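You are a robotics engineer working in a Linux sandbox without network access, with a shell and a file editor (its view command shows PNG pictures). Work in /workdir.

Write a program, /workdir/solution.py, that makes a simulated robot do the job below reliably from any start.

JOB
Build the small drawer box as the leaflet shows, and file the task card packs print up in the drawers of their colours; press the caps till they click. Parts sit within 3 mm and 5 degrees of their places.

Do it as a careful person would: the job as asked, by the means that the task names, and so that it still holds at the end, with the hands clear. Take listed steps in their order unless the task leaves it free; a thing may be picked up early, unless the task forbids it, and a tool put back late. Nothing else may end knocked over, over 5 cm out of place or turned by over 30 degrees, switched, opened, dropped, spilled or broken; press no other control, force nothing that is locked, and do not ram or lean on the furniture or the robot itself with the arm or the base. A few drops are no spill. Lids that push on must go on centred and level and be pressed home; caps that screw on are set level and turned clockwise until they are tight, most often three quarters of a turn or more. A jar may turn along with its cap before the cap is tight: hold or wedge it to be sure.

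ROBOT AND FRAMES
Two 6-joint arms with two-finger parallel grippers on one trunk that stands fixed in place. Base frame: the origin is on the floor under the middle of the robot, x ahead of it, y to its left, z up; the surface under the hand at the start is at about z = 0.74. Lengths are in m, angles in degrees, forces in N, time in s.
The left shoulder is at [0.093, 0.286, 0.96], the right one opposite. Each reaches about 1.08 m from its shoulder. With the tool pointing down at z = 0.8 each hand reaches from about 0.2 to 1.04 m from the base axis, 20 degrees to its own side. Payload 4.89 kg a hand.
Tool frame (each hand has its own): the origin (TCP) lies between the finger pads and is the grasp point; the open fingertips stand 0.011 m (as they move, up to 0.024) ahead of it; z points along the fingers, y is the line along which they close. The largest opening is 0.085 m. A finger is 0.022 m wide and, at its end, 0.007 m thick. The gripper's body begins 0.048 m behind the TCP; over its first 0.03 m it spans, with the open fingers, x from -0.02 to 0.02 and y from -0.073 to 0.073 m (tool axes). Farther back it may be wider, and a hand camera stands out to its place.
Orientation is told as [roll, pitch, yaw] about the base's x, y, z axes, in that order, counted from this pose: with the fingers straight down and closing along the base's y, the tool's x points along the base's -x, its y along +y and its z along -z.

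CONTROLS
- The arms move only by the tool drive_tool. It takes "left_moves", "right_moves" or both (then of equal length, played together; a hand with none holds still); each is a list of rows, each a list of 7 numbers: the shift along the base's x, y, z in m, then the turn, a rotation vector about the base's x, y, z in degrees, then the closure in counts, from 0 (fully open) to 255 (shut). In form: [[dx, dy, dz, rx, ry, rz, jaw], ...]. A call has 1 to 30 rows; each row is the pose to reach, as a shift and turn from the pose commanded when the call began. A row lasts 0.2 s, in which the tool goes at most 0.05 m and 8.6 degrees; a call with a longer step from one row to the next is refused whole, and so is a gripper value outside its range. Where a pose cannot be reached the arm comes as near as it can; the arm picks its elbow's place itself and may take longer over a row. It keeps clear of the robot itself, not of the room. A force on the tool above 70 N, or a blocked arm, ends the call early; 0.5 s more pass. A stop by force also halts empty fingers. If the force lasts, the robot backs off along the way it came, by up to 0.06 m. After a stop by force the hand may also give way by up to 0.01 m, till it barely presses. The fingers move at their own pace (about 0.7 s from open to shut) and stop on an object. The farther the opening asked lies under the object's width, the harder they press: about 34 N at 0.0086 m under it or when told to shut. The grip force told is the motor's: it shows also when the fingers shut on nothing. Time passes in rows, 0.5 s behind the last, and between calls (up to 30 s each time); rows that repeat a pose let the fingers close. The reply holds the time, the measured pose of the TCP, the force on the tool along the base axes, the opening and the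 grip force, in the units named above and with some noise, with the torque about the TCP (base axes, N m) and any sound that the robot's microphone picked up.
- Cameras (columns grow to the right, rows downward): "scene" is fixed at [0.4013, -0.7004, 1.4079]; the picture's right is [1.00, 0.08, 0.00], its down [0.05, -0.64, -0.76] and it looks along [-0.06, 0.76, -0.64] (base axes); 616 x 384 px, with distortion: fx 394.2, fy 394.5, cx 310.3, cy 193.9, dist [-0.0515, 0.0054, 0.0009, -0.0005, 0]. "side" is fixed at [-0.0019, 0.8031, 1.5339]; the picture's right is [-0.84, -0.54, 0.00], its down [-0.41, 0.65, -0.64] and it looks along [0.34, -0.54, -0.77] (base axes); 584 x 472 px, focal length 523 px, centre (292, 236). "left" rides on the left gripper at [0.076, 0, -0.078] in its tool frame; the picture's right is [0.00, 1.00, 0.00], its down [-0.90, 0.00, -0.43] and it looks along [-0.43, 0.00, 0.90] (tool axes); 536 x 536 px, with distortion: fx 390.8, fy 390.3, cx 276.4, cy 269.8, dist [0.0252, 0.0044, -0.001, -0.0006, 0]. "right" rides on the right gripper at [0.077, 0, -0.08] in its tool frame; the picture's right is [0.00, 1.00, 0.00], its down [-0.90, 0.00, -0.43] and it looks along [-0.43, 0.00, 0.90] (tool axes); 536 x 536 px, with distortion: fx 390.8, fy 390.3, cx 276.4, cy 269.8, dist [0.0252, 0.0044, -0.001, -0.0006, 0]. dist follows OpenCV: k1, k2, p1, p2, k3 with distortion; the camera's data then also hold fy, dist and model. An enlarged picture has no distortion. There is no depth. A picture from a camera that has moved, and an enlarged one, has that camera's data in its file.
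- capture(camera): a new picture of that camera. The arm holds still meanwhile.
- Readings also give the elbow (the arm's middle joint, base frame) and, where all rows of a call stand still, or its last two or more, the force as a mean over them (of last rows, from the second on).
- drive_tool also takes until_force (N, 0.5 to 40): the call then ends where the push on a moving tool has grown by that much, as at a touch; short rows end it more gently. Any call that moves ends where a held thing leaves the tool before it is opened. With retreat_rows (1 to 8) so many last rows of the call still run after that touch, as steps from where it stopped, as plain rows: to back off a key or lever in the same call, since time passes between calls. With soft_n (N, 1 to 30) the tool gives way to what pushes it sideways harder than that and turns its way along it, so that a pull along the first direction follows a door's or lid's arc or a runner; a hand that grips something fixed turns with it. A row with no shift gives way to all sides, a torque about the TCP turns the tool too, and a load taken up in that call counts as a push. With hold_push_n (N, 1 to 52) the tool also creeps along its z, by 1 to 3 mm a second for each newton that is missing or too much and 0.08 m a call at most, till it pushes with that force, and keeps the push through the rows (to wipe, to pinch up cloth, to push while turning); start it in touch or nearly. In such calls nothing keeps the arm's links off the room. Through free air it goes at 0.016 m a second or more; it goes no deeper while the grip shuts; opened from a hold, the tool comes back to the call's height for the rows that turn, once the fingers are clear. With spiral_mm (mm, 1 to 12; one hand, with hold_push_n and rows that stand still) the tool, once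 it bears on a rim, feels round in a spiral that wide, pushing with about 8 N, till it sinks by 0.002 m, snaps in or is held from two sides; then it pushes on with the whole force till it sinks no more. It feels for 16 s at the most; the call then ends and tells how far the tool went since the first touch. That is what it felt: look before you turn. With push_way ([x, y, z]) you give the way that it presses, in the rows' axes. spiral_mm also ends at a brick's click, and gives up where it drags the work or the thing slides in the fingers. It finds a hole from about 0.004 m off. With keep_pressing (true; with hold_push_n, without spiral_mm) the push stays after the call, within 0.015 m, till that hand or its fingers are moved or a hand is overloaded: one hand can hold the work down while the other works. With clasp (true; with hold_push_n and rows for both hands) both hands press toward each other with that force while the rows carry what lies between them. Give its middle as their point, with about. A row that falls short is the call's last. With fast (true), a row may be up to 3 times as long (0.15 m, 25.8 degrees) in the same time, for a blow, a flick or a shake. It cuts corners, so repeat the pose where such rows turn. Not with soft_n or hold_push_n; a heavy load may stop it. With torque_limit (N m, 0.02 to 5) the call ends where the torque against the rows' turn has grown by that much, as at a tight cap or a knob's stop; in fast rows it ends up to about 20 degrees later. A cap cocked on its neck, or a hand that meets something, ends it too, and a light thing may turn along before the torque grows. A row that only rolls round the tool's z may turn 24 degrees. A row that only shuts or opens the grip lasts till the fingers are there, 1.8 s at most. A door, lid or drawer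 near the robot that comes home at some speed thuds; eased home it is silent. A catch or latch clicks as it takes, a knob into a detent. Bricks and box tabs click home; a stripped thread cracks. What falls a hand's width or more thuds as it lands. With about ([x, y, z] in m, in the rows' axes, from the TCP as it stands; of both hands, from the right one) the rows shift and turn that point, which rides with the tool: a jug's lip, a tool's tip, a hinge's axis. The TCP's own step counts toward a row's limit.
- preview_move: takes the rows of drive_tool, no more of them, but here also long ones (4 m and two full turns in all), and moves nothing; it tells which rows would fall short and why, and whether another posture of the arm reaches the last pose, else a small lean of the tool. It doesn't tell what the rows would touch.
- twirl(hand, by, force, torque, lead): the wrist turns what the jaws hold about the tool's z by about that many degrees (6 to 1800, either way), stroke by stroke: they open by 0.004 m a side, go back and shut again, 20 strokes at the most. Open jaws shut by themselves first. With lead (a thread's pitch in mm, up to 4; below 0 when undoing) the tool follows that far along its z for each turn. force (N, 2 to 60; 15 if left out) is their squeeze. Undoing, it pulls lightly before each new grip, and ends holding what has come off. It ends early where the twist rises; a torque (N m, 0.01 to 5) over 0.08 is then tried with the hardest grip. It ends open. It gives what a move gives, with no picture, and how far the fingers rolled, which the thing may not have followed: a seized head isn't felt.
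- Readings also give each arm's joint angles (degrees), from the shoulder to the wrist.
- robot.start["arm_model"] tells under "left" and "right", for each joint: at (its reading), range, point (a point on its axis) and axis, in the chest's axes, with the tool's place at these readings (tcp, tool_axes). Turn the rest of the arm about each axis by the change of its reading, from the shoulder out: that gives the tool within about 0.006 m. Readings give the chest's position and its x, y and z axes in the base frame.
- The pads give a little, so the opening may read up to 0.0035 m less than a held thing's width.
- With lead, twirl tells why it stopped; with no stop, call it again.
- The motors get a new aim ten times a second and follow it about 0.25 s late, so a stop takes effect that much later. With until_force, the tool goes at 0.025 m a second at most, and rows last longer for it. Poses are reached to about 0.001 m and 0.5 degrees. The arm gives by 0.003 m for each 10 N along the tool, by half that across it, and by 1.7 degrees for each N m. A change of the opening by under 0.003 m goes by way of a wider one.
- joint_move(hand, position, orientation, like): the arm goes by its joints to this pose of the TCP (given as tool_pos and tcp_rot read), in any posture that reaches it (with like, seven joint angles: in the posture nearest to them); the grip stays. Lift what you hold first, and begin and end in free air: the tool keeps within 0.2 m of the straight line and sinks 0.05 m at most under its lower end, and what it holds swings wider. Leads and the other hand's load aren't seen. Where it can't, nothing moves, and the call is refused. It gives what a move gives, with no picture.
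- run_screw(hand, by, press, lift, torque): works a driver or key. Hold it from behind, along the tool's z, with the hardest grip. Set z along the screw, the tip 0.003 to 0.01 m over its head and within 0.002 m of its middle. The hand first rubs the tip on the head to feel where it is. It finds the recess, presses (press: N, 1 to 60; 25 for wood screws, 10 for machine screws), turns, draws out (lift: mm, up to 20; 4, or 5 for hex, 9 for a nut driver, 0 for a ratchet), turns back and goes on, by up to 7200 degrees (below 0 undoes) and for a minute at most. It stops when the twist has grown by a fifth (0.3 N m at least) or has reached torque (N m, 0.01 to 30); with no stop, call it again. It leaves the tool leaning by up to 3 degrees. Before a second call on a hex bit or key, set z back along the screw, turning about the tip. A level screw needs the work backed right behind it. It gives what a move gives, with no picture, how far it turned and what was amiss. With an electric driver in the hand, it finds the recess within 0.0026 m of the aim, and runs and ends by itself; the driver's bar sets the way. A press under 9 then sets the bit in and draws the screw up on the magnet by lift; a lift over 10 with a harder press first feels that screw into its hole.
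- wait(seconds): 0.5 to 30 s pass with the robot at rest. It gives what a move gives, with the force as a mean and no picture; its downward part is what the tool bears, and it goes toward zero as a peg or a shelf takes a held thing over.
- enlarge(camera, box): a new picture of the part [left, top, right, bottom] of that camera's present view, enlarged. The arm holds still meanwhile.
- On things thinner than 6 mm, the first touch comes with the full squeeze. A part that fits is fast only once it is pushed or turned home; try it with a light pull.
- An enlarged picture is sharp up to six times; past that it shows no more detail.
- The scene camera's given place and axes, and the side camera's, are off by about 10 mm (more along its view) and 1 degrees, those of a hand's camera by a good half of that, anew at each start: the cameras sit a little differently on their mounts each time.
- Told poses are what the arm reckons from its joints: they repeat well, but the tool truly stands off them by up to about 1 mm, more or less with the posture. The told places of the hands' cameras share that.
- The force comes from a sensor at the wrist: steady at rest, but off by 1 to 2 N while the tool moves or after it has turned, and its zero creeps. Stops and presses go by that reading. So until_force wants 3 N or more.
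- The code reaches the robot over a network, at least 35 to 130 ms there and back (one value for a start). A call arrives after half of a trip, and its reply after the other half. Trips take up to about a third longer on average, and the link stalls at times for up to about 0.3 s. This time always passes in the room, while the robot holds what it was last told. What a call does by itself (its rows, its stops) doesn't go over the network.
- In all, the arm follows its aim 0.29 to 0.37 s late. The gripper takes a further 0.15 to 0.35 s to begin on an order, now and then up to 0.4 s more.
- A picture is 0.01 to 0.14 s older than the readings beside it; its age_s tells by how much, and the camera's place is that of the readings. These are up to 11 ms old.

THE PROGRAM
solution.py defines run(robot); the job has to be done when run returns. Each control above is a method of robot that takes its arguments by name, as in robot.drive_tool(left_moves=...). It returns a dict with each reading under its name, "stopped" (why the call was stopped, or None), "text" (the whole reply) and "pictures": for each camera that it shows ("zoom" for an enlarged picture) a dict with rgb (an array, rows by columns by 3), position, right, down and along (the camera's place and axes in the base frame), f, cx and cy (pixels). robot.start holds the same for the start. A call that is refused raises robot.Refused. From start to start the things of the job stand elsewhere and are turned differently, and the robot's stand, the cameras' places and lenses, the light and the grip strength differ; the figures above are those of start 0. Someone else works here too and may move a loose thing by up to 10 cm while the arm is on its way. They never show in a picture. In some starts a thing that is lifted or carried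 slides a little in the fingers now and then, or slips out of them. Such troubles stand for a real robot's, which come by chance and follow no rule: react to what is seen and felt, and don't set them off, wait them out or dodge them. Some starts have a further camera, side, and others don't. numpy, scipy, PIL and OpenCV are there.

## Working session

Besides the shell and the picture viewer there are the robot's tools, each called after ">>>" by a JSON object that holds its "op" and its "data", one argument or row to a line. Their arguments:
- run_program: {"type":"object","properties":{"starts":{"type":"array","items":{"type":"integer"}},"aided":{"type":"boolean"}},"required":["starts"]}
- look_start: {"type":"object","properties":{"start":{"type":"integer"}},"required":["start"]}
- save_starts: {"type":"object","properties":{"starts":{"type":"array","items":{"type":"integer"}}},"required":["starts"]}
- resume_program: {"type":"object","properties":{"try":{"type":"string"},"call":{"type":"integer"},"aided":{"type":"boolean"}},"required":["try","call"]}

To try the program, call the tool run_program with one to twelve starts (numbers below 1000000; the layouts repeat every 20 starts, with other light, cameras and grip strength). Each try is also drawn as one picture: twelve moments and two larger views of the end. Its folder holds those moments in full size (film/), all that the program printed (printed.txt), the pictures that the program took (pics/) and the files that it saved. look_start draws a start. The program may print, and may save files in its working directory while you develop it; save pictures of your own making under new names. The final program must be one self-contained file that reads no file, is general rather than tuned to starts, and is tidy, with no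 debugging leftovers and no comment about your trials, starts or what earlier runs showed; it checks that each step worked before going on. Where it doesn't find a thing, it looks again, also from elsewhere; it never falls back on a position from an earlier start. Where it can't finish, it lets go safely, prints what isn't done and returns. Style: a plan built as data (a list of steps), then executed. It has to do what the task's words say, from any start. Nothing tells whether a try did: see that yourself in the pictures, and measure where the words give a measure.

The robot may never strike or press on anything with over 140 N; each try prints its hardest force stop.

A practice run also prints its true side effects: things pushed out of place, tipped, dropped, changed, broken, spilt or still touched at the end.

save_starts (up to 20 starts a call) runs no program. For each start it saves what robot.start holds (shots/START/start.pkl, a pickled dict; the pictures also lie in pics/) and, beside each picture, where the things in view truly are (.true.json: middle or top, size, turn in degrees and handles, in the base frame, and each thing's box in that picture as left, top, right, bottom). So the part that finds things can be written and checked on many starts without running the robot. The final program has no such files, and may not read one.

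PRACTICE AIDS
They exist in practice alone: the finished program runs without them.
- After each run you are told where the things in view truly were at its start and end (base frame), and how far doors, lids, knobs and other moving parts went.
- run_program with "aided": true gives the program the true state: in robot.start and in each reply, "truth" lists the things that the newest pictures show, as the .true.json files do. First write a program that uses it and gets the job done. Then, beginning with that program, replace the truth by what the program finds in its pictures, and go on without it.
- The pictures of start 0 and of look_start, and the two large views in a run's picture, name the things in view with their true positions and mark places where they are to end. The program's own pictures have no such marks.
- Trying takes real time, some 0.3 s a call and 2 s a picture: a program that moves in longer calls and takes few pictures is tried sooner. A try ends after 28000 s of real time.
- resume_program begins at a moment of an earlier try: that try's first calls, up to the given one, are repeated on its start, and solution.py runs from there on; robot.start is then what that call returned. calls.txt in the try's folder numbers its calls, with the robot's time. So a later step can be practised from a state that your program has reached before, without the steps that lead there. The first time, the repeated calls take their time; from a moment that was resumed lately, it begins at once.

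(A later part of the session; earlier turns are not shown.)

```bash
cd /workdir && cat src/f_job.py
```

```text
# ---------------------------------------------------------------- places

LANE = Kind("lane", Shape([box(88, 76, (0, 30)), box(66, (-184, 0), (0, 30))], []), [])
BACK_SLOT = shift(0, 47.5, FLOOR)
SIDE_SLOTS = (shift(58.75, 0, FLOOR), level(-58.75, 0, FLOOR, 180))
SHELVES = [shift(z=FLOOR + 33 * k) for k in range(len(COLOURS))]
AJAR = (-58, -58, -58, -5)
POCKETS = [shift(25.5 * side, 0, 4.5) for side in SIDES]
DROP = 6.0
PLATE_SEAT = shift(z=POST_TOP)
CAP_SEATS = [shift(x, y, POST_TOP + 5.5) for x, y in PINS]


def holding(hand, pose):
    """The tool's pose that gives the held thing this pose."""
    return pose @ inverse(hand.load.offset)


def upright(pose, height=0.0):
    """The pose stood straight, about the point at this height on its axis."""
    return level(*apply(pose, [0, 0, height]), yaw_of(pose)) @ shift(z=-height)


def turns(thing, pose):
    """All the poses in which the thing is the same as in this one."""
    return [pose @ turn(z=yaw) for yaw in range(0, 360, thing.kind.period)]


def table_area(bench):
    """The part of the table that is sure to be there: all between the things, and back to the leaflet's stand."""
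    points = [point[:2] for thing in bench.parts + bench.boards for point in thing.hull()]
    points += [(bench.leaflet.pose[0, 3] + 170, point[1]) for board in bench.boards for point in board.hull()]
    return cv2.convexHull(np.float32(points))


def on_table(bench, points):
    return all(cv2.pointPolygonTest(bench.area, point[:2].tolist(), False) >= 0 for point in points)


def in_lane(bench, site):
    lane = Thing(LANE, offset=site)
    return [thing for thing in bench.parts if thing is not bench.frame and not thing.carrier
            and lane.distances(apply(thing.pose, skin(thing.kind.bounds, 15))).min() < 0]


def choose_site(bench):
    """Where the frame can stand on the bare table with its front to the robot and room for a drawer before it."""
    floor, tall = patch(70, 60, 3, 20), skin(FRAME.bounds, 30)
    x, y = bench.frame.pose[:2, 3]
    options = []
    for dx, dy in itertools.product(range(-140, 141, 20), range(-130, 131, 10)):
        site = level(x + dx, y + dy, TABLE, -90)
        flat = min([50, *(board.distances(apply(site, floor)).min() for board in bench.boards)])
        room = min(thing.distances(apply(site, tall)).min() for thing in (bench.leaflet, bench.back, *bench.sides))
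        if flat > 10 and room > 25 and site[0, 3] > 390 and on_table(bench, apply(site, corners(BASE))):
            options.append((len(in_lane(bench, site)) - min(flat, 30) / 15 - min(room, 70) / 25 - site[0, 3] / 200, site))
    if not options:
        raise Setback("there is no room to build the box")
    return min(options, key=lambda option: option[0])[1]


def free_places(bench, thing):
    """Poses just over roomy, flat and near places where the thing could be laid; one that is upside down comes onto its side."""
    lane, reach = Thing(LANE, offset=bench.site), np.linalg.norm(thing.kind.bounds[1, :2])
    low, high = bench.area[:, 0].min(axis=0), bench.area[:, 0].max(axis=0)
    spots = patch((max(low[0], 240), high[0]), (low[1], high[1]), TABLE + 10, 12)
    rooms = np.min([other.distances(spots) - 30 * (other.hull()[:, 2].max() > TABLE + 60)
                    for other in (lane, *bench.around(thing, *bench.boards))], axis=0) - reach
    options = []
    for spot, room in zip(spots[rooms > 2], rooms[rooms > 2]):
        if on_table(bench, dots(ring(*spot, reach), 50)):
            rim = dots(ring(*spot[:2], TABLE + 3, max(reach, 40)), 20)
            on_board = np.any([board.distances(rim) < 0 for board in bench.boards] or [[False]], axis=0)
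            cramped = min(np.linalg.norm(spot[:2] - hand.base) for hand in bench.hands) < 295
            cost = np.linalg.norm(spot - thing.pose[:3, 3]) / 15 - min(room, 25) + 25 * (on_board.any() != on_board.all()) + 25 * cramped
            options.append((cost, level(*spot[:2], TABLE + BOARD * on_board.any(), yaw_of(thing.pose))))
    places = []
    for _, place in sorted(options, key=lambda option: option[0]):
        if len(places) < 3 and all(distance(place, other) > 20 for other in places):
            places.append(place)
    rests = [raised(thing.kind.tipped(tip), DROP) for tip in ((90, -90) if tilt_of(thing.pose) > 135 else (0,))]
    return [place @ turn(z=yaw) @ rest for place in places for yaw in range(0, 360, 45) for rest in rests]


# ---------------------------------------------------------------- carrying

def lift(hand):
    hand.move(raised(hand.pose, 30), step=12, rest=0)


def lay_down(bench, hand, goal):
    """Sets the held thing down and looks whether it stands there."""
    thing = hand.load
    bench.travel(hand, holding(hand, raised(goal, 30)))
    bench.check_load(hand, hand.look(thing.hull(10)))
    hand.move(holding(hand, raised(goal, 14)), rest=1)
    hand.move(holding(hand, raised(goal, -1.5)), step=2.5, until_force=5)
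    if tilt_of(hand.pose @ DOWN) > 40 and hand.stopped:
        hand.move(raised(hand.pose, 1.5), rest=0)
    bench.release(hand)
    thing.put(goal)
    hand.rise(HOVER)
    if not bench.confirm(thing, [hand.look(thing.hull(12))], close_look):
        bench.lose(thing, "does not lie where it was put")


def lay_aside(bench, thing, preferred=()):
    taken = bench.take(thing, preferred, thing.kind.grips) or bench.take(thing, free_places(bench, thing), thing.kind.grips)
    if not taken:
        bench.lose(thing, "is out of reach")
    hand, goal = taken
    lift(hand)
    lay_down(bench, hand, raised(goal, -DROP))


def fetch(bench, thing, goals, holds=None):
    """Lifts the thing so that it can go to one of the goals, by way of free places if need be."""
    holds = holds or thing.kind.grips
    for _ in range(4):
        taken = bench.take(thing, goals, holds)
        if taken:
            lift(taken[0])
            return taken
        if thing.kind not in (SIDE, BACK):
            places = free_places(bench, thing)
            lay_aside(bench, thing, [place for place in places if any(bench.ways(thing, raised(place, -DROP), goals, holds))])
    bench.lose(thing, "is out of reach")


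def clear_lane(bench, site, wanted):
    for thing in in_lane(bench, site):
        if thing is not wanted:
            lay_aside(bench, thing)


def measure_frame(bench, views):
    frame = bench.frame
    if not bench.confirm(frame, views, sweep):
        bench.lose(frame, "is not where it was")
    frame.put(bedded(upright(frame.pose, 70)))


def prepare(bench, thing, goals, holds=None):
    """Measures the frame with the hand that is going to bring this thing to it."""
    choice = bench.choose(thing, goals, holds or thing.kind.grips)
    measure_frame(bench, bench.look_at(bench.frame, hand=choice and choice[0]))


def aim(bench, view):
    """Measures the frame in a picture from the hand that holds a part over it."""
    frame = bench.frame
    found = fit(FRAME.shape, frame.pose, [view], (1.5, 1.5, 0.5, 0.2, 0.2, 0.7), bench.screens(frame), axes=PLATE_SEAT)
    if found.support < 0.6:
        bench.lose(frame, "is not where it was")
    frame.put(upright(found.pose, POST_TOP))


def feel_in(hand, mouth, depth, offsets):
    """Lowers the held part from over the mouth into it, trying these offsets till it goes in.

    It always comes down in stages, because the joints have some play and settle only while they turn one way.
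    """
    for offset in offsets:
        place = mouth @ shift(*offset)
        hand.move(holding(hand, raised(place, 14)), step=5, rest=0, until_force=10)
        for height in (7, 2):
            hand.move(holding(hand, raised(place, height)), step=5, rest=0, until_force=8)
        hand.move(holding(hand, raised(place, -depth)), step=1.2, rest=1, until_force=5)
        if not hand.stopped:
            return shift(*offset)
    raise Setback(f"the {hand.load.name} does not go in")


def leave_seated(bench, hand, carrier, seat, wider=14.0):
    """Lets go of the held thing in its seat and measures how it sits."""
    thing = hand.load
    bench.release(hand, carrier, wider)
    thing.offset = seat
    hand.rise(HOVER)
    check_seated(bench, thing, seat, [hand.look(thing.hull(12))])


def check_seated(bench, thing, seat, views):
    """Checks the thing in these views and, where they leave a doubt, along with its carrier in new ones."""
    method = settle_flat if thing.kind in (SIDE, BACK, PLATE) else settle
    if bench.confirm(thing, views, method) and lies_at(thing, thing.carrier.pose @ seat):
        return
    thing.offset = seat
    views = bench.look_at(thing, 3, 30)
    bench.confirm(thing.carrier, views)
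    if not bench.confirm(thing, views):
        bench.lose(thing, "is not to be seen in its place")
    if not lies_at(thing, thing.carrier.pose @ seat):
        raise Setback(f"the {thing.name} does not sit in its place")


# ---------------------------------------------------------------- the steps

def put_back(bench):
    """Sets down what a hand still holds where it came from."""
    for hand in bench.hands:
        if hand.load:
            thing = hand.load
            if hand.gap > 1:
                bench.travel(hand, raised(hand.source, 50))
                hand.move(raised(hand.source, -1), step=4, until_force=8)
            bench.release(hand)
            thing.lost = True
            hand.rise(HOVER)


def hands_empty(bench):
    return not any(hand.load for hand in bench.hands)


def survey(bench):
    views, spots = [], []
    for hand in bench.hands:
        own = bench.overview(hand)
        hand.mount = CAMERA_MOUNT
        spots.append(calibrate(hand, own))
        hand.white = table_colour(own)
        views += own
    bench.leaflet = find_leaflet(np.vstack(spots), views)
    for name, things in itertools.groupby([thing for thing in bench.parts if thing.lost], lambda thing: thing.name):
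        if name == SIDE.name:
            views += bench.look_at(bench.back, 2, 70)
        if not bench.spot(list(things), views):
            raise Setback(f"a {name} is not to be seen")
    bench.racks = [fixture("rack", box(*((34, 12) if panel is bench.back else (16, 34)), (0, 42)), panel.pose)
                   for panel in (bench.back, *bench.sides)]
    bench.boards = find_boards(views, bench.frame.pose[:2, 3])
    bench.area = table_area(bench)
    bench.site = choose_site(bench)


def surveyed(bench):
    return bench.site is not None


def find_strays(bench):
    for thing in bench.parts:
        if thing.lost:
            bench.find_again(thing)


def all_found(bench):
    return not any(thing.lost for thing in bench.parts)


def stand_frame(bench):
    clear_lane(bench, bench.site, bench.frame)
    lay_down(bench, *fetch(bench, bench.frame, [bench.site]))


def frame_stands(bench):
    return surveyed(bench) and lies_at(bench.frame, bench.site, *((120, 25) if bench.riders(bench.frame) else (8, 4)))


def fit_panel(bench, panel, slot):
    if panel.kind is BACK:
        prepare(bench, panel, turns(panel, bench.frame.pose @ slot))
    hand, goal = fetch(bench, panel, turns(panel, bench.frame.pose @ slot))
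    slot = inverse(bench.frame.pose) @ goal
    panel.bound = bench.frame, slot
    # Outside the frame the panel's near end stands out against the light table.
    bench.travel(hand, holding(hand, bench.frame.pose @ shift(*24 * unit(slot[:2, 3]), PIN_TOP + 4) @ slot))
    ends, whole = panel.hull(7), hand.look()
    bench.check_load(hand, whole, hand.look(ends[apply(inverse(hand.pose), ends)[:, 0] > 0]))
    aim(bench, whole)
    goal = bench.frame.pose @ slot
    hand.move(holding(hand, raised(goal, PIN_TOP - 4)))
    offsets = [(0, 0), (0.6, 0), (-0.6, 0), (0, 0.9), (0, -0.9), (1.2, 0), (-1.2, 0), (0.6, 0.9), (-0.6, -0.9), (-0.6, 0.9), (0.6, -0.9)]
    goal = goal @ feel_in(hand, raised(goal, POST_TOP - FLOOR), 7, offsets if panel.kind is SIDE else [o[::-1] for o in offsets])
    hand.move(holding(hand, raised(goal, 4)), step=5, rest=0, until_force=15)
    hand.move(holding(hand, raised(goal, -5)), step=1.5, until_force=6)
    if panel.pose[2, 3] > goal[2, 3] + 12:
        raise Setback(f"the {panel.name} sticks in its grooves")
    leave_seated(bench, hand, bench.frame, slot)


def in_frame(bench, thing, seat):
    return thing.carrier is bench.frame and not thing.lost and lies_at(thing, bench.frame.pose @ seat)


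def threading(shelf, side):
    """Poses in the frame that lead a drawer in with one back corner first.

    The corner goes to its post and down onto its runner, which line the drawer up before the rest follows.
    """
    high, dip = (3, 10) if shelf[2, 3] > FLOOR else (-0.3, -1)
    stages = [(-3, -52, 8, 5, dip), (-3, -52, high, 5, dip), (-3, -40, high, 5, dip), (2, -40, high, 5, dip),
              (2, -40, high, 0, dip), (1, -40, -0.5, 0, dip), (0.5, -38, -0.3, 0, 0)]
    return [shelf @ shift((52.5 + x) * side, y, z) @ turn(z=yaw * side) @ turn(x=pitch) @ shift(-52.5 * side, -43.75)
            for x, y, z, yaw, pitch in stages]


def start_drawer(bench, drawer, shelf, ajar):
    """Brings the empty drawer so far onto its runners that it stays there."""
    frame, seat = bench.frame, shelf @ shift(y=ajar)
    drawer.bound = frame, seat
    clear_lane(bench, frame.pose, drawer)
    prepare(bench, drawer, [frame.pose @ seat], FRONT_GRIPS)
    hand, _ = fetch(bench, drawer, [frame.pose @ seat], FRONT_GRIPS)
    outside, gripped = frame.pose @ shelf @ shift(0, -122, 12), drawer.offset
    bench.travel(hand, holding(hand, outside))
    bench.check_load(hand, hand.look())
    if lies_at(drawer, hand.pose @ gripped, 2.2, 1.5):
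        drawer.offset = gripped
    bench.tried[drawer] += 1
    way = [holding(hand, frame.pose @ pose) for pose in (*threading(shelf, SIDES[bench.tried[drawer] % 2]), raised(seat, 0.3))]
    hand.move(way[0], step=10, rest=0)
    hand.drive([pose for a, b in zip(way, way[1:]) for pose in (*between(a, b, 4, 3), b)], until_force=14)
    if hand.stopped or not bench.stays(frame, hand.look(), 7):
        hand.move(shift(*(outside[:2, 3] - drawer.pose[:2, 3])) @ hand.pose, step=5)
        bench.lose(frame, f"has caught the {drawer.name} at its opening")
    bench.release(hand, frame)
    hand.rise(HOVER)
    views = bench.look_at(drawer, margin=50, hand=hand)
    drawer.offset = seat @ turn(x=2)
    if bench.confirm(frame, views, sweep):
        frame.put(bedded(upright(frame.pose, 70)))
    if not bench.confirm(drawer, views) or not on_shelf(bench, drawer, shelf, ajar):
        bench.lose(drawer, "does not rest on its runners")


def on_shelf(bench, drawer, shelf, ajar):
    return drawer.carrier is bench.frame and not drawer.lost and any(
        lies_at(drawer, bench.frame.pose @ shelf @ shift(y=y), 8, 9) for y in range(ajar, 1, 2))


def file_pack(bench, pack, drawer):
    """The fingers don't fit into the drawer, so the pack's far end is set down first and the held end let go."""
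    def tilted(height):
        return drawer.pose @ pocket @ shift(0, 34.6 + height / 6, height) @ turn(x=-17) @ shift(y=-35)

    others = [other.pose for other in bench.riders(drawer) if other is not pack]
    pocket = max(POCKETS, key=lambda place: min((distance(drawer.pose @ place, other) for other in others), default=0))
    pack.bound = drawer, pocket
    hand, goal = fetch(bench, pack, [tilted(7)], FOOT_GRIPS)
    bench.travel(hand, holding(hand, shift(*drawer.pose[:3, :3] @ [0, -38, 31]) @ goal))
    view = hand.look()
    bench.check_load(hand, view)
    if not bench.confirm(drawer, [view]):
        bench.lose(drawer, "is not where it was")
    tools = [holding(hand, tilted(height)) for height in np.arange(0.5, 16, 0.5)]
    tool = next((tool for tool in tools if bench.gaps(hand.body(tool, hand.gap + 9), hand).min() > 1.3), None)
    if tool is None:
        raise Setback(f"the {pack.name} has slid too far in the fingers")
    hand.move(raised(tool, 34), step=15, rest=0)
    hand.move(raised(tool, 27), rest=0, until_force=6)
    hand.move(tool, step=4, until_force=4)
    if hand.stopped and distance(hand.pose, tool) > 4:
        bench.lose(drawer, "is in the way of the pack")
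    bench.release(hand, drawer, 9)
    pack.offset = pocket
    hand.rise(HOVER)
    views = [hand.look(drawer.hull(5))]
    bench.confirm(drawer, views)
    check_seated(bench, pack, pocket, views)


def filed(bench, pack, drawer):
    return pack.carrier is drawer and not pack.lost and any(lies_at(pack, drawer.pose @ pocket, 3, 5) for pocket in POCKETS)


def shut_drawer(bench, drawer, shelf):
    """Pushes the drawer home with a fingertip on each side of its knob."""
    def pushing(y):
        return bench.frame.pose @ shelf @ shift(y=y) @ PUSH

    def depth():
        return (inverse(bench.frame.pose) @ drawer.pose)[1, 3]

    hands = [hand for hand in bench.hands if hand.reaches(pushing(-90)) and hand.reaches(pushing(0))]
    hand = min(hands or bench.hands, key=lambda hand: np.linalg.norm(hand.base - drawer.pose[:2, 3]))
    measure_frame(bench, bench.look_at(bench.frame, hand=hand))
    bench.travel(hand, raised(pushing(depth() - 16), 40))
    hand.grip(36)
    hand.move(pushing(depth() - 14), step=15, rest=0)
    reach = 0.0
    for _ in range(3):
        hand.move(pushing(reach), step=3, until_force=5)
        drawer.put(bench.frame.pose @ shelf @ shift(y=reach - distance(hand.pose, pushing(reach))), bench.frame)
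        hand.move(pushing(depth() - 12), rest=0)
        if not bench.confirm(drawer, [hand.look()]) or depth() > -1.3:
            break
        reach = min(reach - depth(), 4)
    hand.move(pushing(depth() - 30), step=15, rest=0)
    hand.rise(HOVER)
    check_seated(bench, drawer, shelf, [])


def is_shut(bench, drawer, shelf):
    return in_frame(bench, drawer, shelf) and drawer.offset[1, 3] > -1.8


def fit_plate(bench, plate, seat):
    prepare(bench, plate, turns(plate, bench.frame.pose @ seat))
    hand, goal = fetch(bench, plate, turns(plate, bench.frame.pose @ seat))
    seat = inverse(bench.frame.pose) @ goal
    plate.bound = bench.frame, seat
    bench.travel(hand, holding(hand, raised(goal, 32)))
    bench.check_load(hand, hand.look())
    goal = goal @ feel_in(hand, raised(goal, PIN_TOP - POST_TOP), 7, [(0, 0), (1.5, 0), (-1.5, 0), (0, 1.5), (0, -1.5)])
    hand.move(holding(hand, raised(goal, -3)), step=2, until_force=8)
    leave_seated(bench, hand, bench.frame, seat)


def press_cap(bench, cap, seat):
    hand, goal = fetch(bench, cap, turns(cap, raised(bench.frame.pose @ seat, 10)))
    seat = inverse(bench.frame.pose) @ raised(goal, -10)
    # Held a little away from the camera, the cap leaves its pin in view.
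    bench.travel(hand, holding(hand, raised(goal, 18)) @ shift(x=-14))
    bench.check_load(hand, hand.look(cap.hull(10)))
    aim(bench, hand.look())
    goal, clicks = bench.frame.pose @ seat, hand.clicks
    goal = goal @ feel_in(hand, raised(goal, PIN_TOP - seat[2, 3]), 5, [(0, 0), (1.4, 0), (-1.4, 0), (0, 1.4), (0, -1.4)])
    for push in (14, 8, 8):
        hand.move(holding(hand, raised(goal, -12)), step=1, until_force=push)
        if hand.clicks > clicks:
            leave_seated(bench, hand, bench.frame, seat)
            return
    raise Setback("the cap does not click")


def clear_hands(bench):
    bench.make_way(None)


def hands_clear(bench):
    return all(distance(hand.pose, hand.rest) < 30 for hand in bench.hands)


# ---------------------------------------------------------------- the plan

TRIES, ROUNDS = 6, 150


@dataclass(eq=False)
class Step:
    """What to do, and how to tell that it is done."""
    text: str
    action: object
    done: object
    arguments: tuple = ()


def make_plan(bench):
    plan = [Step("free the hands", put_back, hands_empty),
            Step("find the parts", survey, surveyed),
            Step("find what has moved", find_strays, all_found),
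            Step("stand the frame with its front to the robot", stand_frame, frame_stands),
            Step("slide in the back panel", fit_panel, in_frame, (bench.back, BACK_SLOT))]
    plan += [Step(f"slide in side panel {k}", fit_panel, in_frame, pair) for k, pair in enumerate(zip(bench.sides, SIDE_SLOTS), 1)]
    for colour, shelf, ajar in zip(COLOURS, SHELVES, AJAR):
        drawer = bench.drawers[colour]
        plan.append(Step(f"start the {colour} drawer on its runners", start_drawer, on_shelf, (drawer, shelf, ajar)))
        plan += [Step(f"file {colour} pack {k}", file_pack, filed, (pack, drawer)) for k, pack in enumerate(bench.packs[colour], 1)]
        plan.append(Step(f"shut the {colour} drawer", shut_drawer, is_shut, (drawer, shelf)))
    plan.append(Step("set the top plate on the pins", fit_plate, in_frame, (bench.plate, PLATE_SEAT)))
    plan += [Step(f"press on cap {k}", press_cap, in_frame, pair) for k, pair in enumerate(zip(bench.caps, CAP_SEATS), 1)]
    return plan + [Step("take the hands away", clear_hands, hands_clear)]


def run(robot):
    """Always does the first step of the plan that is not done, so a mishap leads back to the step that mends it."""
    def open_steps():
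        return [step for step in plan if not step.done(bench, *step.arguments)]

    def attempt(step):
        try:
            step.action(bench, *step.arguments)
        except (Setback, robot.Refused) as setback:
            print(f"While trying to {step.text}: {setback}.")
        return step.done(bench, *step.arguments)

    bench = Bench(robot)
    plan, failures = make_plan(bench), Counter()
    for _ in range(ROUNDS):
        step = next(iter(open_steps()), None)
        if not step or failures[step] == TRIES:
            break
        failures[step] = 0 if attempt(step) else failures[step] + 1
    for step in (plan[0], plan[-1]):
        if step in open_steps():
            attempt(step)
    undone = "; ".join(step.text for step in open_steps())
    print(f"Not done: {undone}." if undone else "The box is built and the packs are filed.")
```

```bash
cd /workdir && cat src/d_find.py && cat devtail.py && cat build.sh lg.sh fails.sh ed.py
```

```text
# ---------------------------------------------------------------- finding parts

CHART_CORNER, CHART_SIZE, CELL = np.array([120.0, -760.0]), (420, 760), 2.0
HUES = {"green": (120, 40, 0.27), "yellow": (47, 14, 0.53), "pink": (341, 25, 0.28), "blue": (210, 13, 0.36)}


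def table_colour(views):
    """The colour that the grey table has in these views."""
    pixels = np.vstack([view.tone[view.open_area > 0][::7] for view in views])
    light = pixels.max(axis=1)
    pixels = pixels[(light > np.percentile(light, 35)) & (light < 250)]
    casts, cast = np.log(pixels[:, ::2] + 1) - np.log(pixels[:, 1:2] + 1), np.zeros(2)
    for radius in (0.2, 0.12, 0.08, 0.05, 0.05):
        near = np.linalg.norm(casts - cast, axis=1) < radius
        cast = np.median(casts[near], axis=0)
    return np.median(pixels[near], axis=0)


def tinted(view, tint, colour=None):
    """A mask of the pixels that have this tint."""
    hue, strength, light = view.shades
    navy = (np.abs(hue - 230) < 14) & (strength > 0.24) & (light < 0.95)
    if tint == "navy":
        return navy
    if tint == "white":
        return (strength < 0.2) & (light > 0.6)
    if tint == "metal":
        return (strength < 0.22) & (light > 0.25)
    if tint == "wood":
        return (np.abs(hue - 38) < 9) & (strength > 0.2) & (strength < 0.5) & (light > 0.3)
    if tint == "black":
        span = int(36 * view.focal[0] / (view.eye[2] - TABLE))
        ground = cv2.morphologyEx(light, cv2.MORPH_CLOSE, np.ones((span, span), np.uint8))
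        return (light < np.minimum(0.62, 0.66 * ground)) & (light * strength < 0.11) & ~navy
    middle, width, least = HUES[colour]
    if tint == "strong":
        return (np.abs(wrap(hue - middle)) < width) & (strength > least) & (light > 0.06) & ~(navy & (hue > 219))
    faint = (np.abs(wrap(hue - middle)) < width + 15) & (strength > 0.04)
    if tint == "faint":
        return faint & (strength > 0.08) & (light > 0.15) & ~navy & ((np.abs(hue - 31) > 11) | (strength > 0.53))
    return faint & (strength < least) & (light > 0.45)


def chart(views, tint, colour, z):
    """A map of the level z: the share of the views that show this tint there."""
    cells = np.float32([[0, 0], [40, 0], [0, 40], [40, 40]])
    total = np.zeros((*CHART_SIZE[::-1], 2), np.float32)
    for view in views:
        near = cells + np.float32((view.at_height(view.size / 2, z)[:2] - CHART_CORNER) / CELL)
        pixels = view.project(np.c_[CHART_CORNER + near * CELL, np.full(4, z)])
        layers = np.dstack([view.steepness * tinted(view, tint, colour), view.steepness])
        total += cv2.warpPerspective(layers, cv2.getPerspectiveTransform(np.float32(pixels), near), CHART_SIZE)
    return cv2.GaussianBlur(total[..., 0] / (total[..., 1] + 0.01), (0, 0), 0.6)


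def search(kind, colour, views, floor=TABLE + 3):
    """Where this kind's pattern shows on the table: (likeness, pose), the best first."""
    charts = {key: chart(views, key[0], colour, floor + key[1]) for key in {(tint, points[0, 2]) for tint, _, points in kind.pattern}}

    def likeness(places):
        shares = {True: [], False: []}
        for tint, there, points in kind.pattern:
            spots = (points[:, 0] + 1j * points[:, 1]) * np.exp(1j * np.radians(places[:, 2:]))
            cells = (np.dstack([spots.real, spots.imag]) + places[:, None, :2] - CHART_CORNER) / CELL
            shares[there].append(sample(charts[tint, points[0, 2]], cells).mean(axis=1))
        return (np.min(shares[True], axis=0) + np.mean(shares[True], axis=0)) / 2 - np.mean(shares[False], axis=0)

    chance = np.random.default_rng(0)
    tint, _, points = kind.pattern[0]
    seeds = np.argwhere(charts[tint, points[0, 2]] > 0.4)[:, ::-1] * CELL + CHART_CORNER
    if not len(seeds):
        return []
    places = np.c_[chance.choice(seeds, 30000), chance.uniform(-180, 180, 30000)]
    places = places[np.argsort(-likeness(places))]
    found, apart = [], max(14, 0.4 * min(kind.bounds[1, :2] - kind.bounds[0, :2]))
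    while len(places) and len(found) < (30 if kind is CAP else 12):
        place = places[0]
        for size in (4, 3, 2, 1, 0.5):
            tries = np.vstack([place, place + size * chance.normal(size=(200, 3))])
            scores = likeness(tries)
            place = tries[scores.argmax()]
        places = places[1:][np.linalg.norm(places[1:, :2] - place[:2], axis=1) > apart]
        found.append((scores.max(), level(*place[:2], floor, place[2])))
    found.sort(key=lambda entry: -entry[0])
    return [entry for k, entry in enumerate(found) if all(distance(entry[1], pose) > apart for _, pose in found[:k])]


def bedded(pose):
    """The pose laid flat on the table or a board, if it nearly is."""
    floor = TABLE + BOARD * (pose[2, 3] > TABLE + BOARD / 2)
    return level(*pose[:2, 3], floor, yaw_of(pose)) if abs(pose[2, 3] - floor) < 2.2 and tilt_of(pose) < 1.6 else pose


def clearest(kind, pose, views, count=4):
    """The views that show this place best."""
    points = apply(pose, corners(kind.bounds))
    shares = [np.mean(cv2.remap(view.steepness, np.float32(view.project(points)[None]), None, cv2.INTER_NEAREST) ** 0.15)
              for view in views]
    return [views[k] for k in np.argsort(shares)[::-1][:count] if shares[k] > 0.3]


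def mark_contrast(kind, pose, views):
    """How much light and dark shows where the part's mark would be; a middling amount if no view faces that."""
    points = apply(pose, MARKS[kind])
    lights = [sample(view.tone, view.project(points)[None]).sum(axis=2) for view in views
              if abs(unit(view.eye - points[0]) @ pose[:3, 2]) > 0.25 and not kind.shape.hides(pose, view.eye, points[:1])[0]]
    return np.median([light.std() / light.mean() for light in lights] or [0.07 if kind is PACK else 0.2])


def settle(kind, guess, views, others):
    """The best fit of a part that lies about there."""
    views = clearest(kind, guess, views)
    spin = {SIDE: (1.5, 1.5, 3), BACK: (1.5, 1.5, 3), FRAME: (1, 1, 3), CAP: (1 + 8 * abs(guess[2, 0]), 1, 0)}
    return fit(kind.shape, guess, views, (3, 3, 3, *spin.get(kind, (3, 3, 3))), others, axes=shift(*kind.middle))


def identify(kind, guess, views, others):
    """The best fit of a part that lies about there, whichever way round."""
    start = shift(*apply(guess, kind.centre) - kind.centre) if kind is CAP else guess
    fits = [settle(kind, pose, views, others) for pose in (guess, *kind.turned(start, kind.twins))]
    found = max(fits, key=lambda other: other.count * (other.support + 0.03 * (other is fits[0]) - 0.5))
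    if kind in MARKS:
        rivals = [Fit(pose, found.support, found.count) if kind is PACK else settle(kind, pose, views, others)
                  for pose in kind.turned(found.pose, FLIPS if kind is PACK else FLIPS[::3])]
        views = clearest(kind, guess, views)
        found = max(rivals, key=lambda rival: 3 * rival.support + mark_contrast(kind, rival.pose, views) - angle(rival.pose, guess) / 1e5)
    return found


def close_look(kind, guess, views, others):
    """The best fit in a picture from near by, which also shows which way round a small part lies."""
    return (identify if kind in (PACK, CAP) else settle)(kind, guess, views, others)


def facets(solid, spacing):
    """Middles of small patches all over a solid's faces, and their areas as vectors."""
    counts = np.ceil((solid[1] - solid[0]) / spacing).astype(int)
    sizes = (solid[1] - solid[0]) / counts
    spans = [low + size * (np.arange(count) + 0.5) for low, size, count in zip(solid[0], sizes, counts)]
    return np.array([(point, np.eye(3)[axis] * sizes.prod() / sizes[axis]) for axis in range(3)
                     for point in itertools.product(*spans[:axis], solid[:, axis], *spans[axis + 1:])]).swapaxes(0, 1)


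def locate(kind, colour, views, alike, last):
    """Poses near the last known one in which a fallen part would cover its colours in all views, the best first.

    alike are point clouds of known things that account for these colours too.
    """
    def stains(view, tint):
        mask = np.where(tinted(view, tint, colour), 1 - 0.9 * view.outline(*alike), -0.7) * view.open_area
        return cv2.GaussianBlur(np.float32(mask), (0, 0), 0.4 * spacing * view.focal[0] / (view.eye[2] - TABLE))

    def likeness(middles, spins):
        total, axes = 0, np.float32(spins.as_matrix()).swapaxes(1, 2)
        for (points, areas), images in blocks:
            points, areas = (points - centre) @ axes + middles[:, None], areas @ axes
            for view, image in zip(views, images):
                rays = middles - view.eye
                sizes = np.abs(areas @ rays[..., None])[..., 0] / np.linalg.norm(rays, axis=1)[:, None] ** 3
                total += np.sum(sizes * np.where(points[..., 2] > TABLE - 3, sample(image, view.project(points)), -1), axis=1)
        return total

    chance, centre, spacing = np.random.default_rng(0), kind.centre, 3 + kind.radius / 6
    blocks = [(facets(solid, spacing), [stains(view, tint) for view in views]) for tint, solid in kind.blocks]
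    seeds = chance.uniform([-170, -170, 0], [170, 170, 175], (300, 300, 3)) + [*last[:2, 3], TABLE]
    shares = sum(sample(image, view.project(seeds)) for view, image in zip(views, blocks[-1][1]))
    seeds = seeds.reshape(-1, 3)[np.argsort(-shares.ravel())[:int(5 * kind.radius)]]
    middles, spins = chance.choice(seeds, 4000), Rotation.from_quat(chance.normal(size=(4000, 4)))
    best = np.argsort(-likeness(middles, spins))[:24]
    for size in np.geomspace(0.3, 0.02, 18):
        changes, parents = size * chance.normal(size=(24 * 24, 6)), np.repeat(best, 24)
        changes[::24] = 0
        middles, spins = middles[parents] + changes[:, :3] * kind.radius / 2, Rotation.from_rotvec(changes[:, 3:]) * spins[parents]
        scores = likeness(middles, spins)
        best = scores.reshape(24, 24).argmax(axis=1) + 24 * np.arange(24)
    poses = []
    for index in best[np.argsort(-scores[best])]:
        pose = shift(*middles[index]) @ turn(*spins[index].as_rotvec(degrees=True)) @ shift(*-centre)
        pose = min(kind.turned(pose, FLIPS), key=lambda other: angle(other, last))
        if all(np.linalg.norm(apply(pose, centre) - apply(other, centre)) > 8 or kind is not CAP and angle(pose, other) > 8
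               for other in poses):
            poses.append(pose)
    return poses[:3]


def sweep(kind, guess, views, others):
    """The best fit of a part that may have been pushed by a few cm."""
    fits, steps = [settle(kind, guess, views, others)], range(-24, 25, 12)
    if fits[0].support < 0.72:
        rough = [settle(kind, guess @ level(x, y, 0, yaw), clearest(kind, guess, views, 1), others)
                 for x, y, yaw in itertools.product(steps, steps, (-8, 0, 8))]
        fits += [settle(kind, found.pose, views, others) for found in sorted(rough, key=lambda found: -found.evidence)[:3]]
    return max(fits, key=lambda found: found.support)


def settle_flat(kind, guess, views, others):
    """The best fit of a part whose height and tilt are known."""
    return fit(kind.shape, guess, clearest(kind, guess, views), (2, 2, 0.1, 0.02, 0.02, 2), others, axes=shift(*kind.middle))


def agreement(thing, pose, views, others):
    """The share of the thing's visible pattern that has the right tint."""
    hits = []
    for view, (tint, there, points) in itertools.product(views, thing.kind.pattern):
        if there:
            points = apply(pose, points)
            pixels = np.round(view.project(points)).astype(int).clip(0, view.size - 1)
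            seen = view.open_area[pixels[:, 1], pixels[:, 0]] > 0
            for shape, place in others:
                seen &= ~shape.hides(place, view.eye, points)
            hits += list(tinted(view, tint, thing.colour)[pixels[seen, 1], pixels[seen, 0]])
    return np.mean(hits) if len(hits) > 5 else 1.0


def convincing(thing, found, views, others):
    if thing.carrier:
        return found.support > (0.6 if len(views) > 1 else 0.68)
    if found.support > 0.8 and found.evidence > 40:
        return True
    return found.support > 0.66 and agreement(thing, found.pose, views, others) > 0.5


# ======== development only
import pickle, time, traceback, os, sys
np.set_printoptions(precision=1,suppress=True,linewidth=170)
def vec(T): return np.r_[T[:3,3],rotation_of(T)]
LOG=open('log.txt','w',buffering=1)
def log(*a): print(*a,file=LOG)
os.makedirs('v',exist_ok=True)
_T=Counter(); _N=Counter(); RESUME=None; LAX=False
_n=[0]; _truth=[None]; _calls=[0]
_vi=View.__init__
def _init(self,hand,picture):
    _vi(self,hand,picture); self.n=-1
    if 'position' in picture:
        self.n=_n[0]; _n[0]+=1
        pic={k:v for k,v in picture.items() if k!='rgb'}; pic['png']=cv2.imencode('.jpg',np.asarray(picture['rgb']),[1,98,cv2.IMWRITE_JPEG_SAMPLING_FACTOR,cv2.IMWRITE_JPEG_SAMPLING_FACTOR_444])[1]
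        pickle.dump(dict(hand=hand.name,pose=hand.pose,gap=hand.gap,picture=pic,truth=_truth[0]),open(f'v/{self.n}.pkl','wb'))
View.__init__=_init
_fit=fit; _k=[0]
KINDS={'frame':FRAME,'side':SIDE,'back':BACK,'drawer':DRAWER,'pack':PACK,'plate':PLATE,'cap':CAP}
def _name(shape): return next((n for n,k in KINDS.items() if k.shape is shape),None)
def fit(shape,guess,views,spread,others=(),**kw):
    r=_fit(shape,guess,views,spread,others,**kw); nm=_name(shape)
    if views and views[0].n>=0 and not (sys._getframe(1).f_code.co_name=='measure' and sys._getframe(2).f_locals.get('found') and r.support<.85):
        _k[0]+=1; r.k=_k[0]
        if _quiet[0]<2 or sys._getframe(2).f_locals.get('best') is None or sys._getframe(2).f_locals['best'].pose is guess: pickle.dump(dict(name=nm or vars(shape),guess=guess,views=[v.n for v in views],spread=spread,kw=kw,others=[(s.solids,p) for s,p in others],pose=r.pose),open(f'v/f{_k[0]}.pkl','wb'))
        pickle.dump({h.name:(h.mount,h.white) for h in _B[0].hands},open('v/hands.pkl','wb'))
        f=sys._getframe(1)
        while f.f_code.co_name in ('<genexpr>','settle','identify','confirm','<listcomp>'): f=f.f_back
        if not _quiet[0]: log(f'  fit{_k[0]} {f.f_code.co_name} {nm} v{[v.n for v in views]} s={r.support:.2f} n={sum(len(m[1]) for m in r.matches)} d={vec(inverse(guess)@r.pose)} at {r.pose[:3,3]}')
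    return r
_quiet=[0]; _id=identify
def identify(kind,guess,views,others):
    k=_k[0]; _quiet[0]=1
    try: r=_id(kind,guess,views,others)
    finally: _quiet[0]=0
    f=sys._getframe(1)
    while f.f_code.co_name in ('<genexpr>','confirm','<listcomp>'): f=f.f_back
    log(f'  fit{getattr(r,"k",0)} {f.f_code.co_name} id {kind.name} s={r.support:.2f} n={sum(len(m[1]) for m in r.matches)} d={vec(inverse(guess)@r.pose)} at {r.pose[:3,3]} tilt {tilt_of(r.pose):.0f}'); return r
_sw=sweep
def sweep(kind,guess,*a):
    k=_k[0]; _quiet[0]=2
    try: r=_sw(kind,guess,*a)
    finally: _quiet[0]=0
    log(f'  fit{getattr(r,"k",0)} sweep {kind.name} x{_k[0]-k} s={r.support:.2f} n={sum(len(m[1]) for m in r.matches)} d={vec(inverse(guess)@r.pose)} at {r.pose[:3,3]}'); return r
_ag=agreement
def agreement(*a):
    r=_ag(*a); log(f'    agree {r:.2f}'); return r
class Spy:
    def __init__(s,r):
        s.r=r; s.start=r.start; s.Refused=r.Refused
        if RESUME: s.start=dict(r.start,pictures={n:s.capture(camera=n)['pictures'][n] for n in ('left','right')})
    def __getattr__(s,n):
        def call(**kw):
            _calls[0]+=1
            t=time.time(); r=getattr(s.r,n)(**kw); _T[n]+=time.time()-t; _N[n]+=1; _truth[0]=r.get('truth',_truth[0])
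            if n=='drive_tool':
                h='left' if 'left_moves' in kw else 'right'; o={k:v for k,v in kw.items() if 'moves' not in k}
                f=sys._getframe(1)
                while f.f_code.co_name in ('drive','move','grip'): f=f.f_back
                extra={k:v for k,v in r.items() if 'sound' in k or 'hear' in k}
                log(f"    #{_calls[0]} {f.f_code.co_name} {h[0]} {np.array(r[h+'_tool_pos'])*1000} F{np.array(r[h+'_wrist_force'])} g{r[h+'_finger_gap']*1000:.1f}",o or '',(r['stopped'] or '')[:90],extra or '',[l for l in r['text'].split('\n') if any(w in l for w in ('click','thud','sound'))] or '')
            if n=='preview_move' and 'fall short' in r['text']: log('    PREVIEW',list(kw),len(list(kw.values())[0]),r['text'][:400].replace('\n',' | '))
            return r
        return call
def _save(b,text):
    if b.site is not None and not any(h.load for h in b.hands) and not os.path.exists(f'v/{text}.state'): pickle.dump(dict(parts=[(t.offset,b.parts.index(t.carrier) if t.carrier in b.parts else None,t.lost) for t in b.parts],hands=[(h.mount,h.white,h.jaw) for h in b.hands],leaflet=b.leaflet.pose,boards=[(t.name,t.kind.bounds,t.pose) for t in b.boards],racks=[(t.name,t.kind.bounds,t.pose) for t in b.racks],bound=[t.bound and (b.parts.index(t.bound[0]),t.bound[1]) for t in b.parts],site=b.site,area=b.area),open(f'v/{text}.state','wb'))
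def _load(b,run,text):
    d=pickle.load(open(f'/workdir/runs/{run}/v/{text}.state','rb'))
    for t,(o,c,l) in zip(b.parts,d['parts']): t.offset,t.carrier,t.lost=o,None if c is None else b.parts[c],l
    for h,x in zip(b.hands,d['hands']): h.mount,h.white,h.jaw=x
    b.leaflet=Thing(LEAFLET,offset=d['leaflet'],lost=False); b.boards=[fixture(*x) for x in d['boards']]; b.site,b.area=d['site'],d['area']; b.racks=[fixture(*x) for x in d['racks']]
    for t,x in zip(b.parts,d['bound']): t.bound=x and (b.parts[x[0]],x[1])
_B=[None]; _mp=make_plan; _run=run
def make_plan(bench):
    _B[0]=bench; plan=_mp(bench); t0=time.time()
    def wrapped(step):
        def action(*a):
            log(f'STEP {step.text} t={time.time()-t0:.0f} cpu={time.process_time():.0f} call={_calls[0]}')
            _save(bench,_calls[0])
            try:
                step.action(*a)
                if a[1:] and a[1].carrier: log('  SEAT',step.text,vec(a[1].offset))
            except Exception as e:
                log('  FAIL',step.text,':',repr(e),[f'{f.name}:{f.lineno}' for f in traceback.extract_tb(e.__traceback__)[1:]])
                if not (LAX and 'sit in its place' in str(e)): raise
        return Step(step.text,action,step.done,step.arguments)
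    if RESUME:
        _load(bench,*RESUME)
    return [wrapped(s) for s in plan if not any(w in s.text for w in SKIP)]
def run(robot):
    t0=time.time()
    try: _run(Spy(robot))
    except Exception as e: print(repr(e)); log(traceback.format_exc())
    log(f'END t={time.time()-t0:.0f} cpu={time.process_time():.0f} pics={_n[0]}',{k:(_N[k],round(v)) for k,v in _T.items()})
#!/bin/bash
# usage: build.sh final | build.sh dev "skip1,skip2"
cd /workdir; cat src/*.py > solution.py
if [ "$1" != final ]; then cat devtail.py >> solution.py; echo "SKIP=[w for w in '$2'.split(',') if w]" >> solution.py; [ -f extra.py ] && cat extra.py >> solution.py; fi
python3 -m py_compile solution.py && wc -l solution.py
#!/bin/bash
# lg.sh START "from step text" [max lines]
f=$(ls -d /workdir/runs/*_start$1 | tail -1)/log.txt
sed -n "/STEP.*$2/,\$p" $f | sed -E 's/  +/ /g; s/\[ /[/g; s/ \]/]/g; s/\{.until_force.: ([0-9]+)\}/uf\1/; s/stopped in row [0-9]+ \([a-z]+ hand\): /STOP /' | cut -c1-170 | head -n ${3:-150}
#!/bin/bash
# fails.sh RUNNO
for d in /workdir/runs/$1_*; do echo "== $(basename $d)"; grep -E "FAIL|^END|Error" $d/log.txt | sed -E "s/Setback\(//; s/ \{.drive_tool.*//; s/[']//g; s/  +/ /g" | cut -c1-${2:-170}; done
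import glob
def sub(old,new,count=1):
    hits=[p for p in glob.glob('/workdir/src/*.py') if old in open(p).read()]
    assert len(hits)>=1,('missing',old)
    if count==1: assert len(hits)==1 and open(hits[0]).read().count(old)==1,('ambiguous',old)
    for p in hits: s=open(p).read(); open(p,'w').write(s.replace(old,new))
def redef(name,new):
    "replace a top-level function or a method by name"
    import re
    for p in glob.glob('/workdir/src/*.py'):
        L=open(p).read().split('\n')
        for i,l in enumerate(L):
            m=re.match(r'( *)def '+name+r'\(',l)
            if m:
                ind=len(m.group(1)); j=i+1
                while j<len(L) and (not L[j].strip() or len(L[j])-len(L[j].lstrip())>ind): j+=1
                if new.strip():
                    while not L[j-1].strip(): j-=1
                open(p,'w').write('\n'.join(L[:i]+(new.strip('\n').split('\n') if new.strip() else [])+L[j:])); return
    raise KeyError(name)
```

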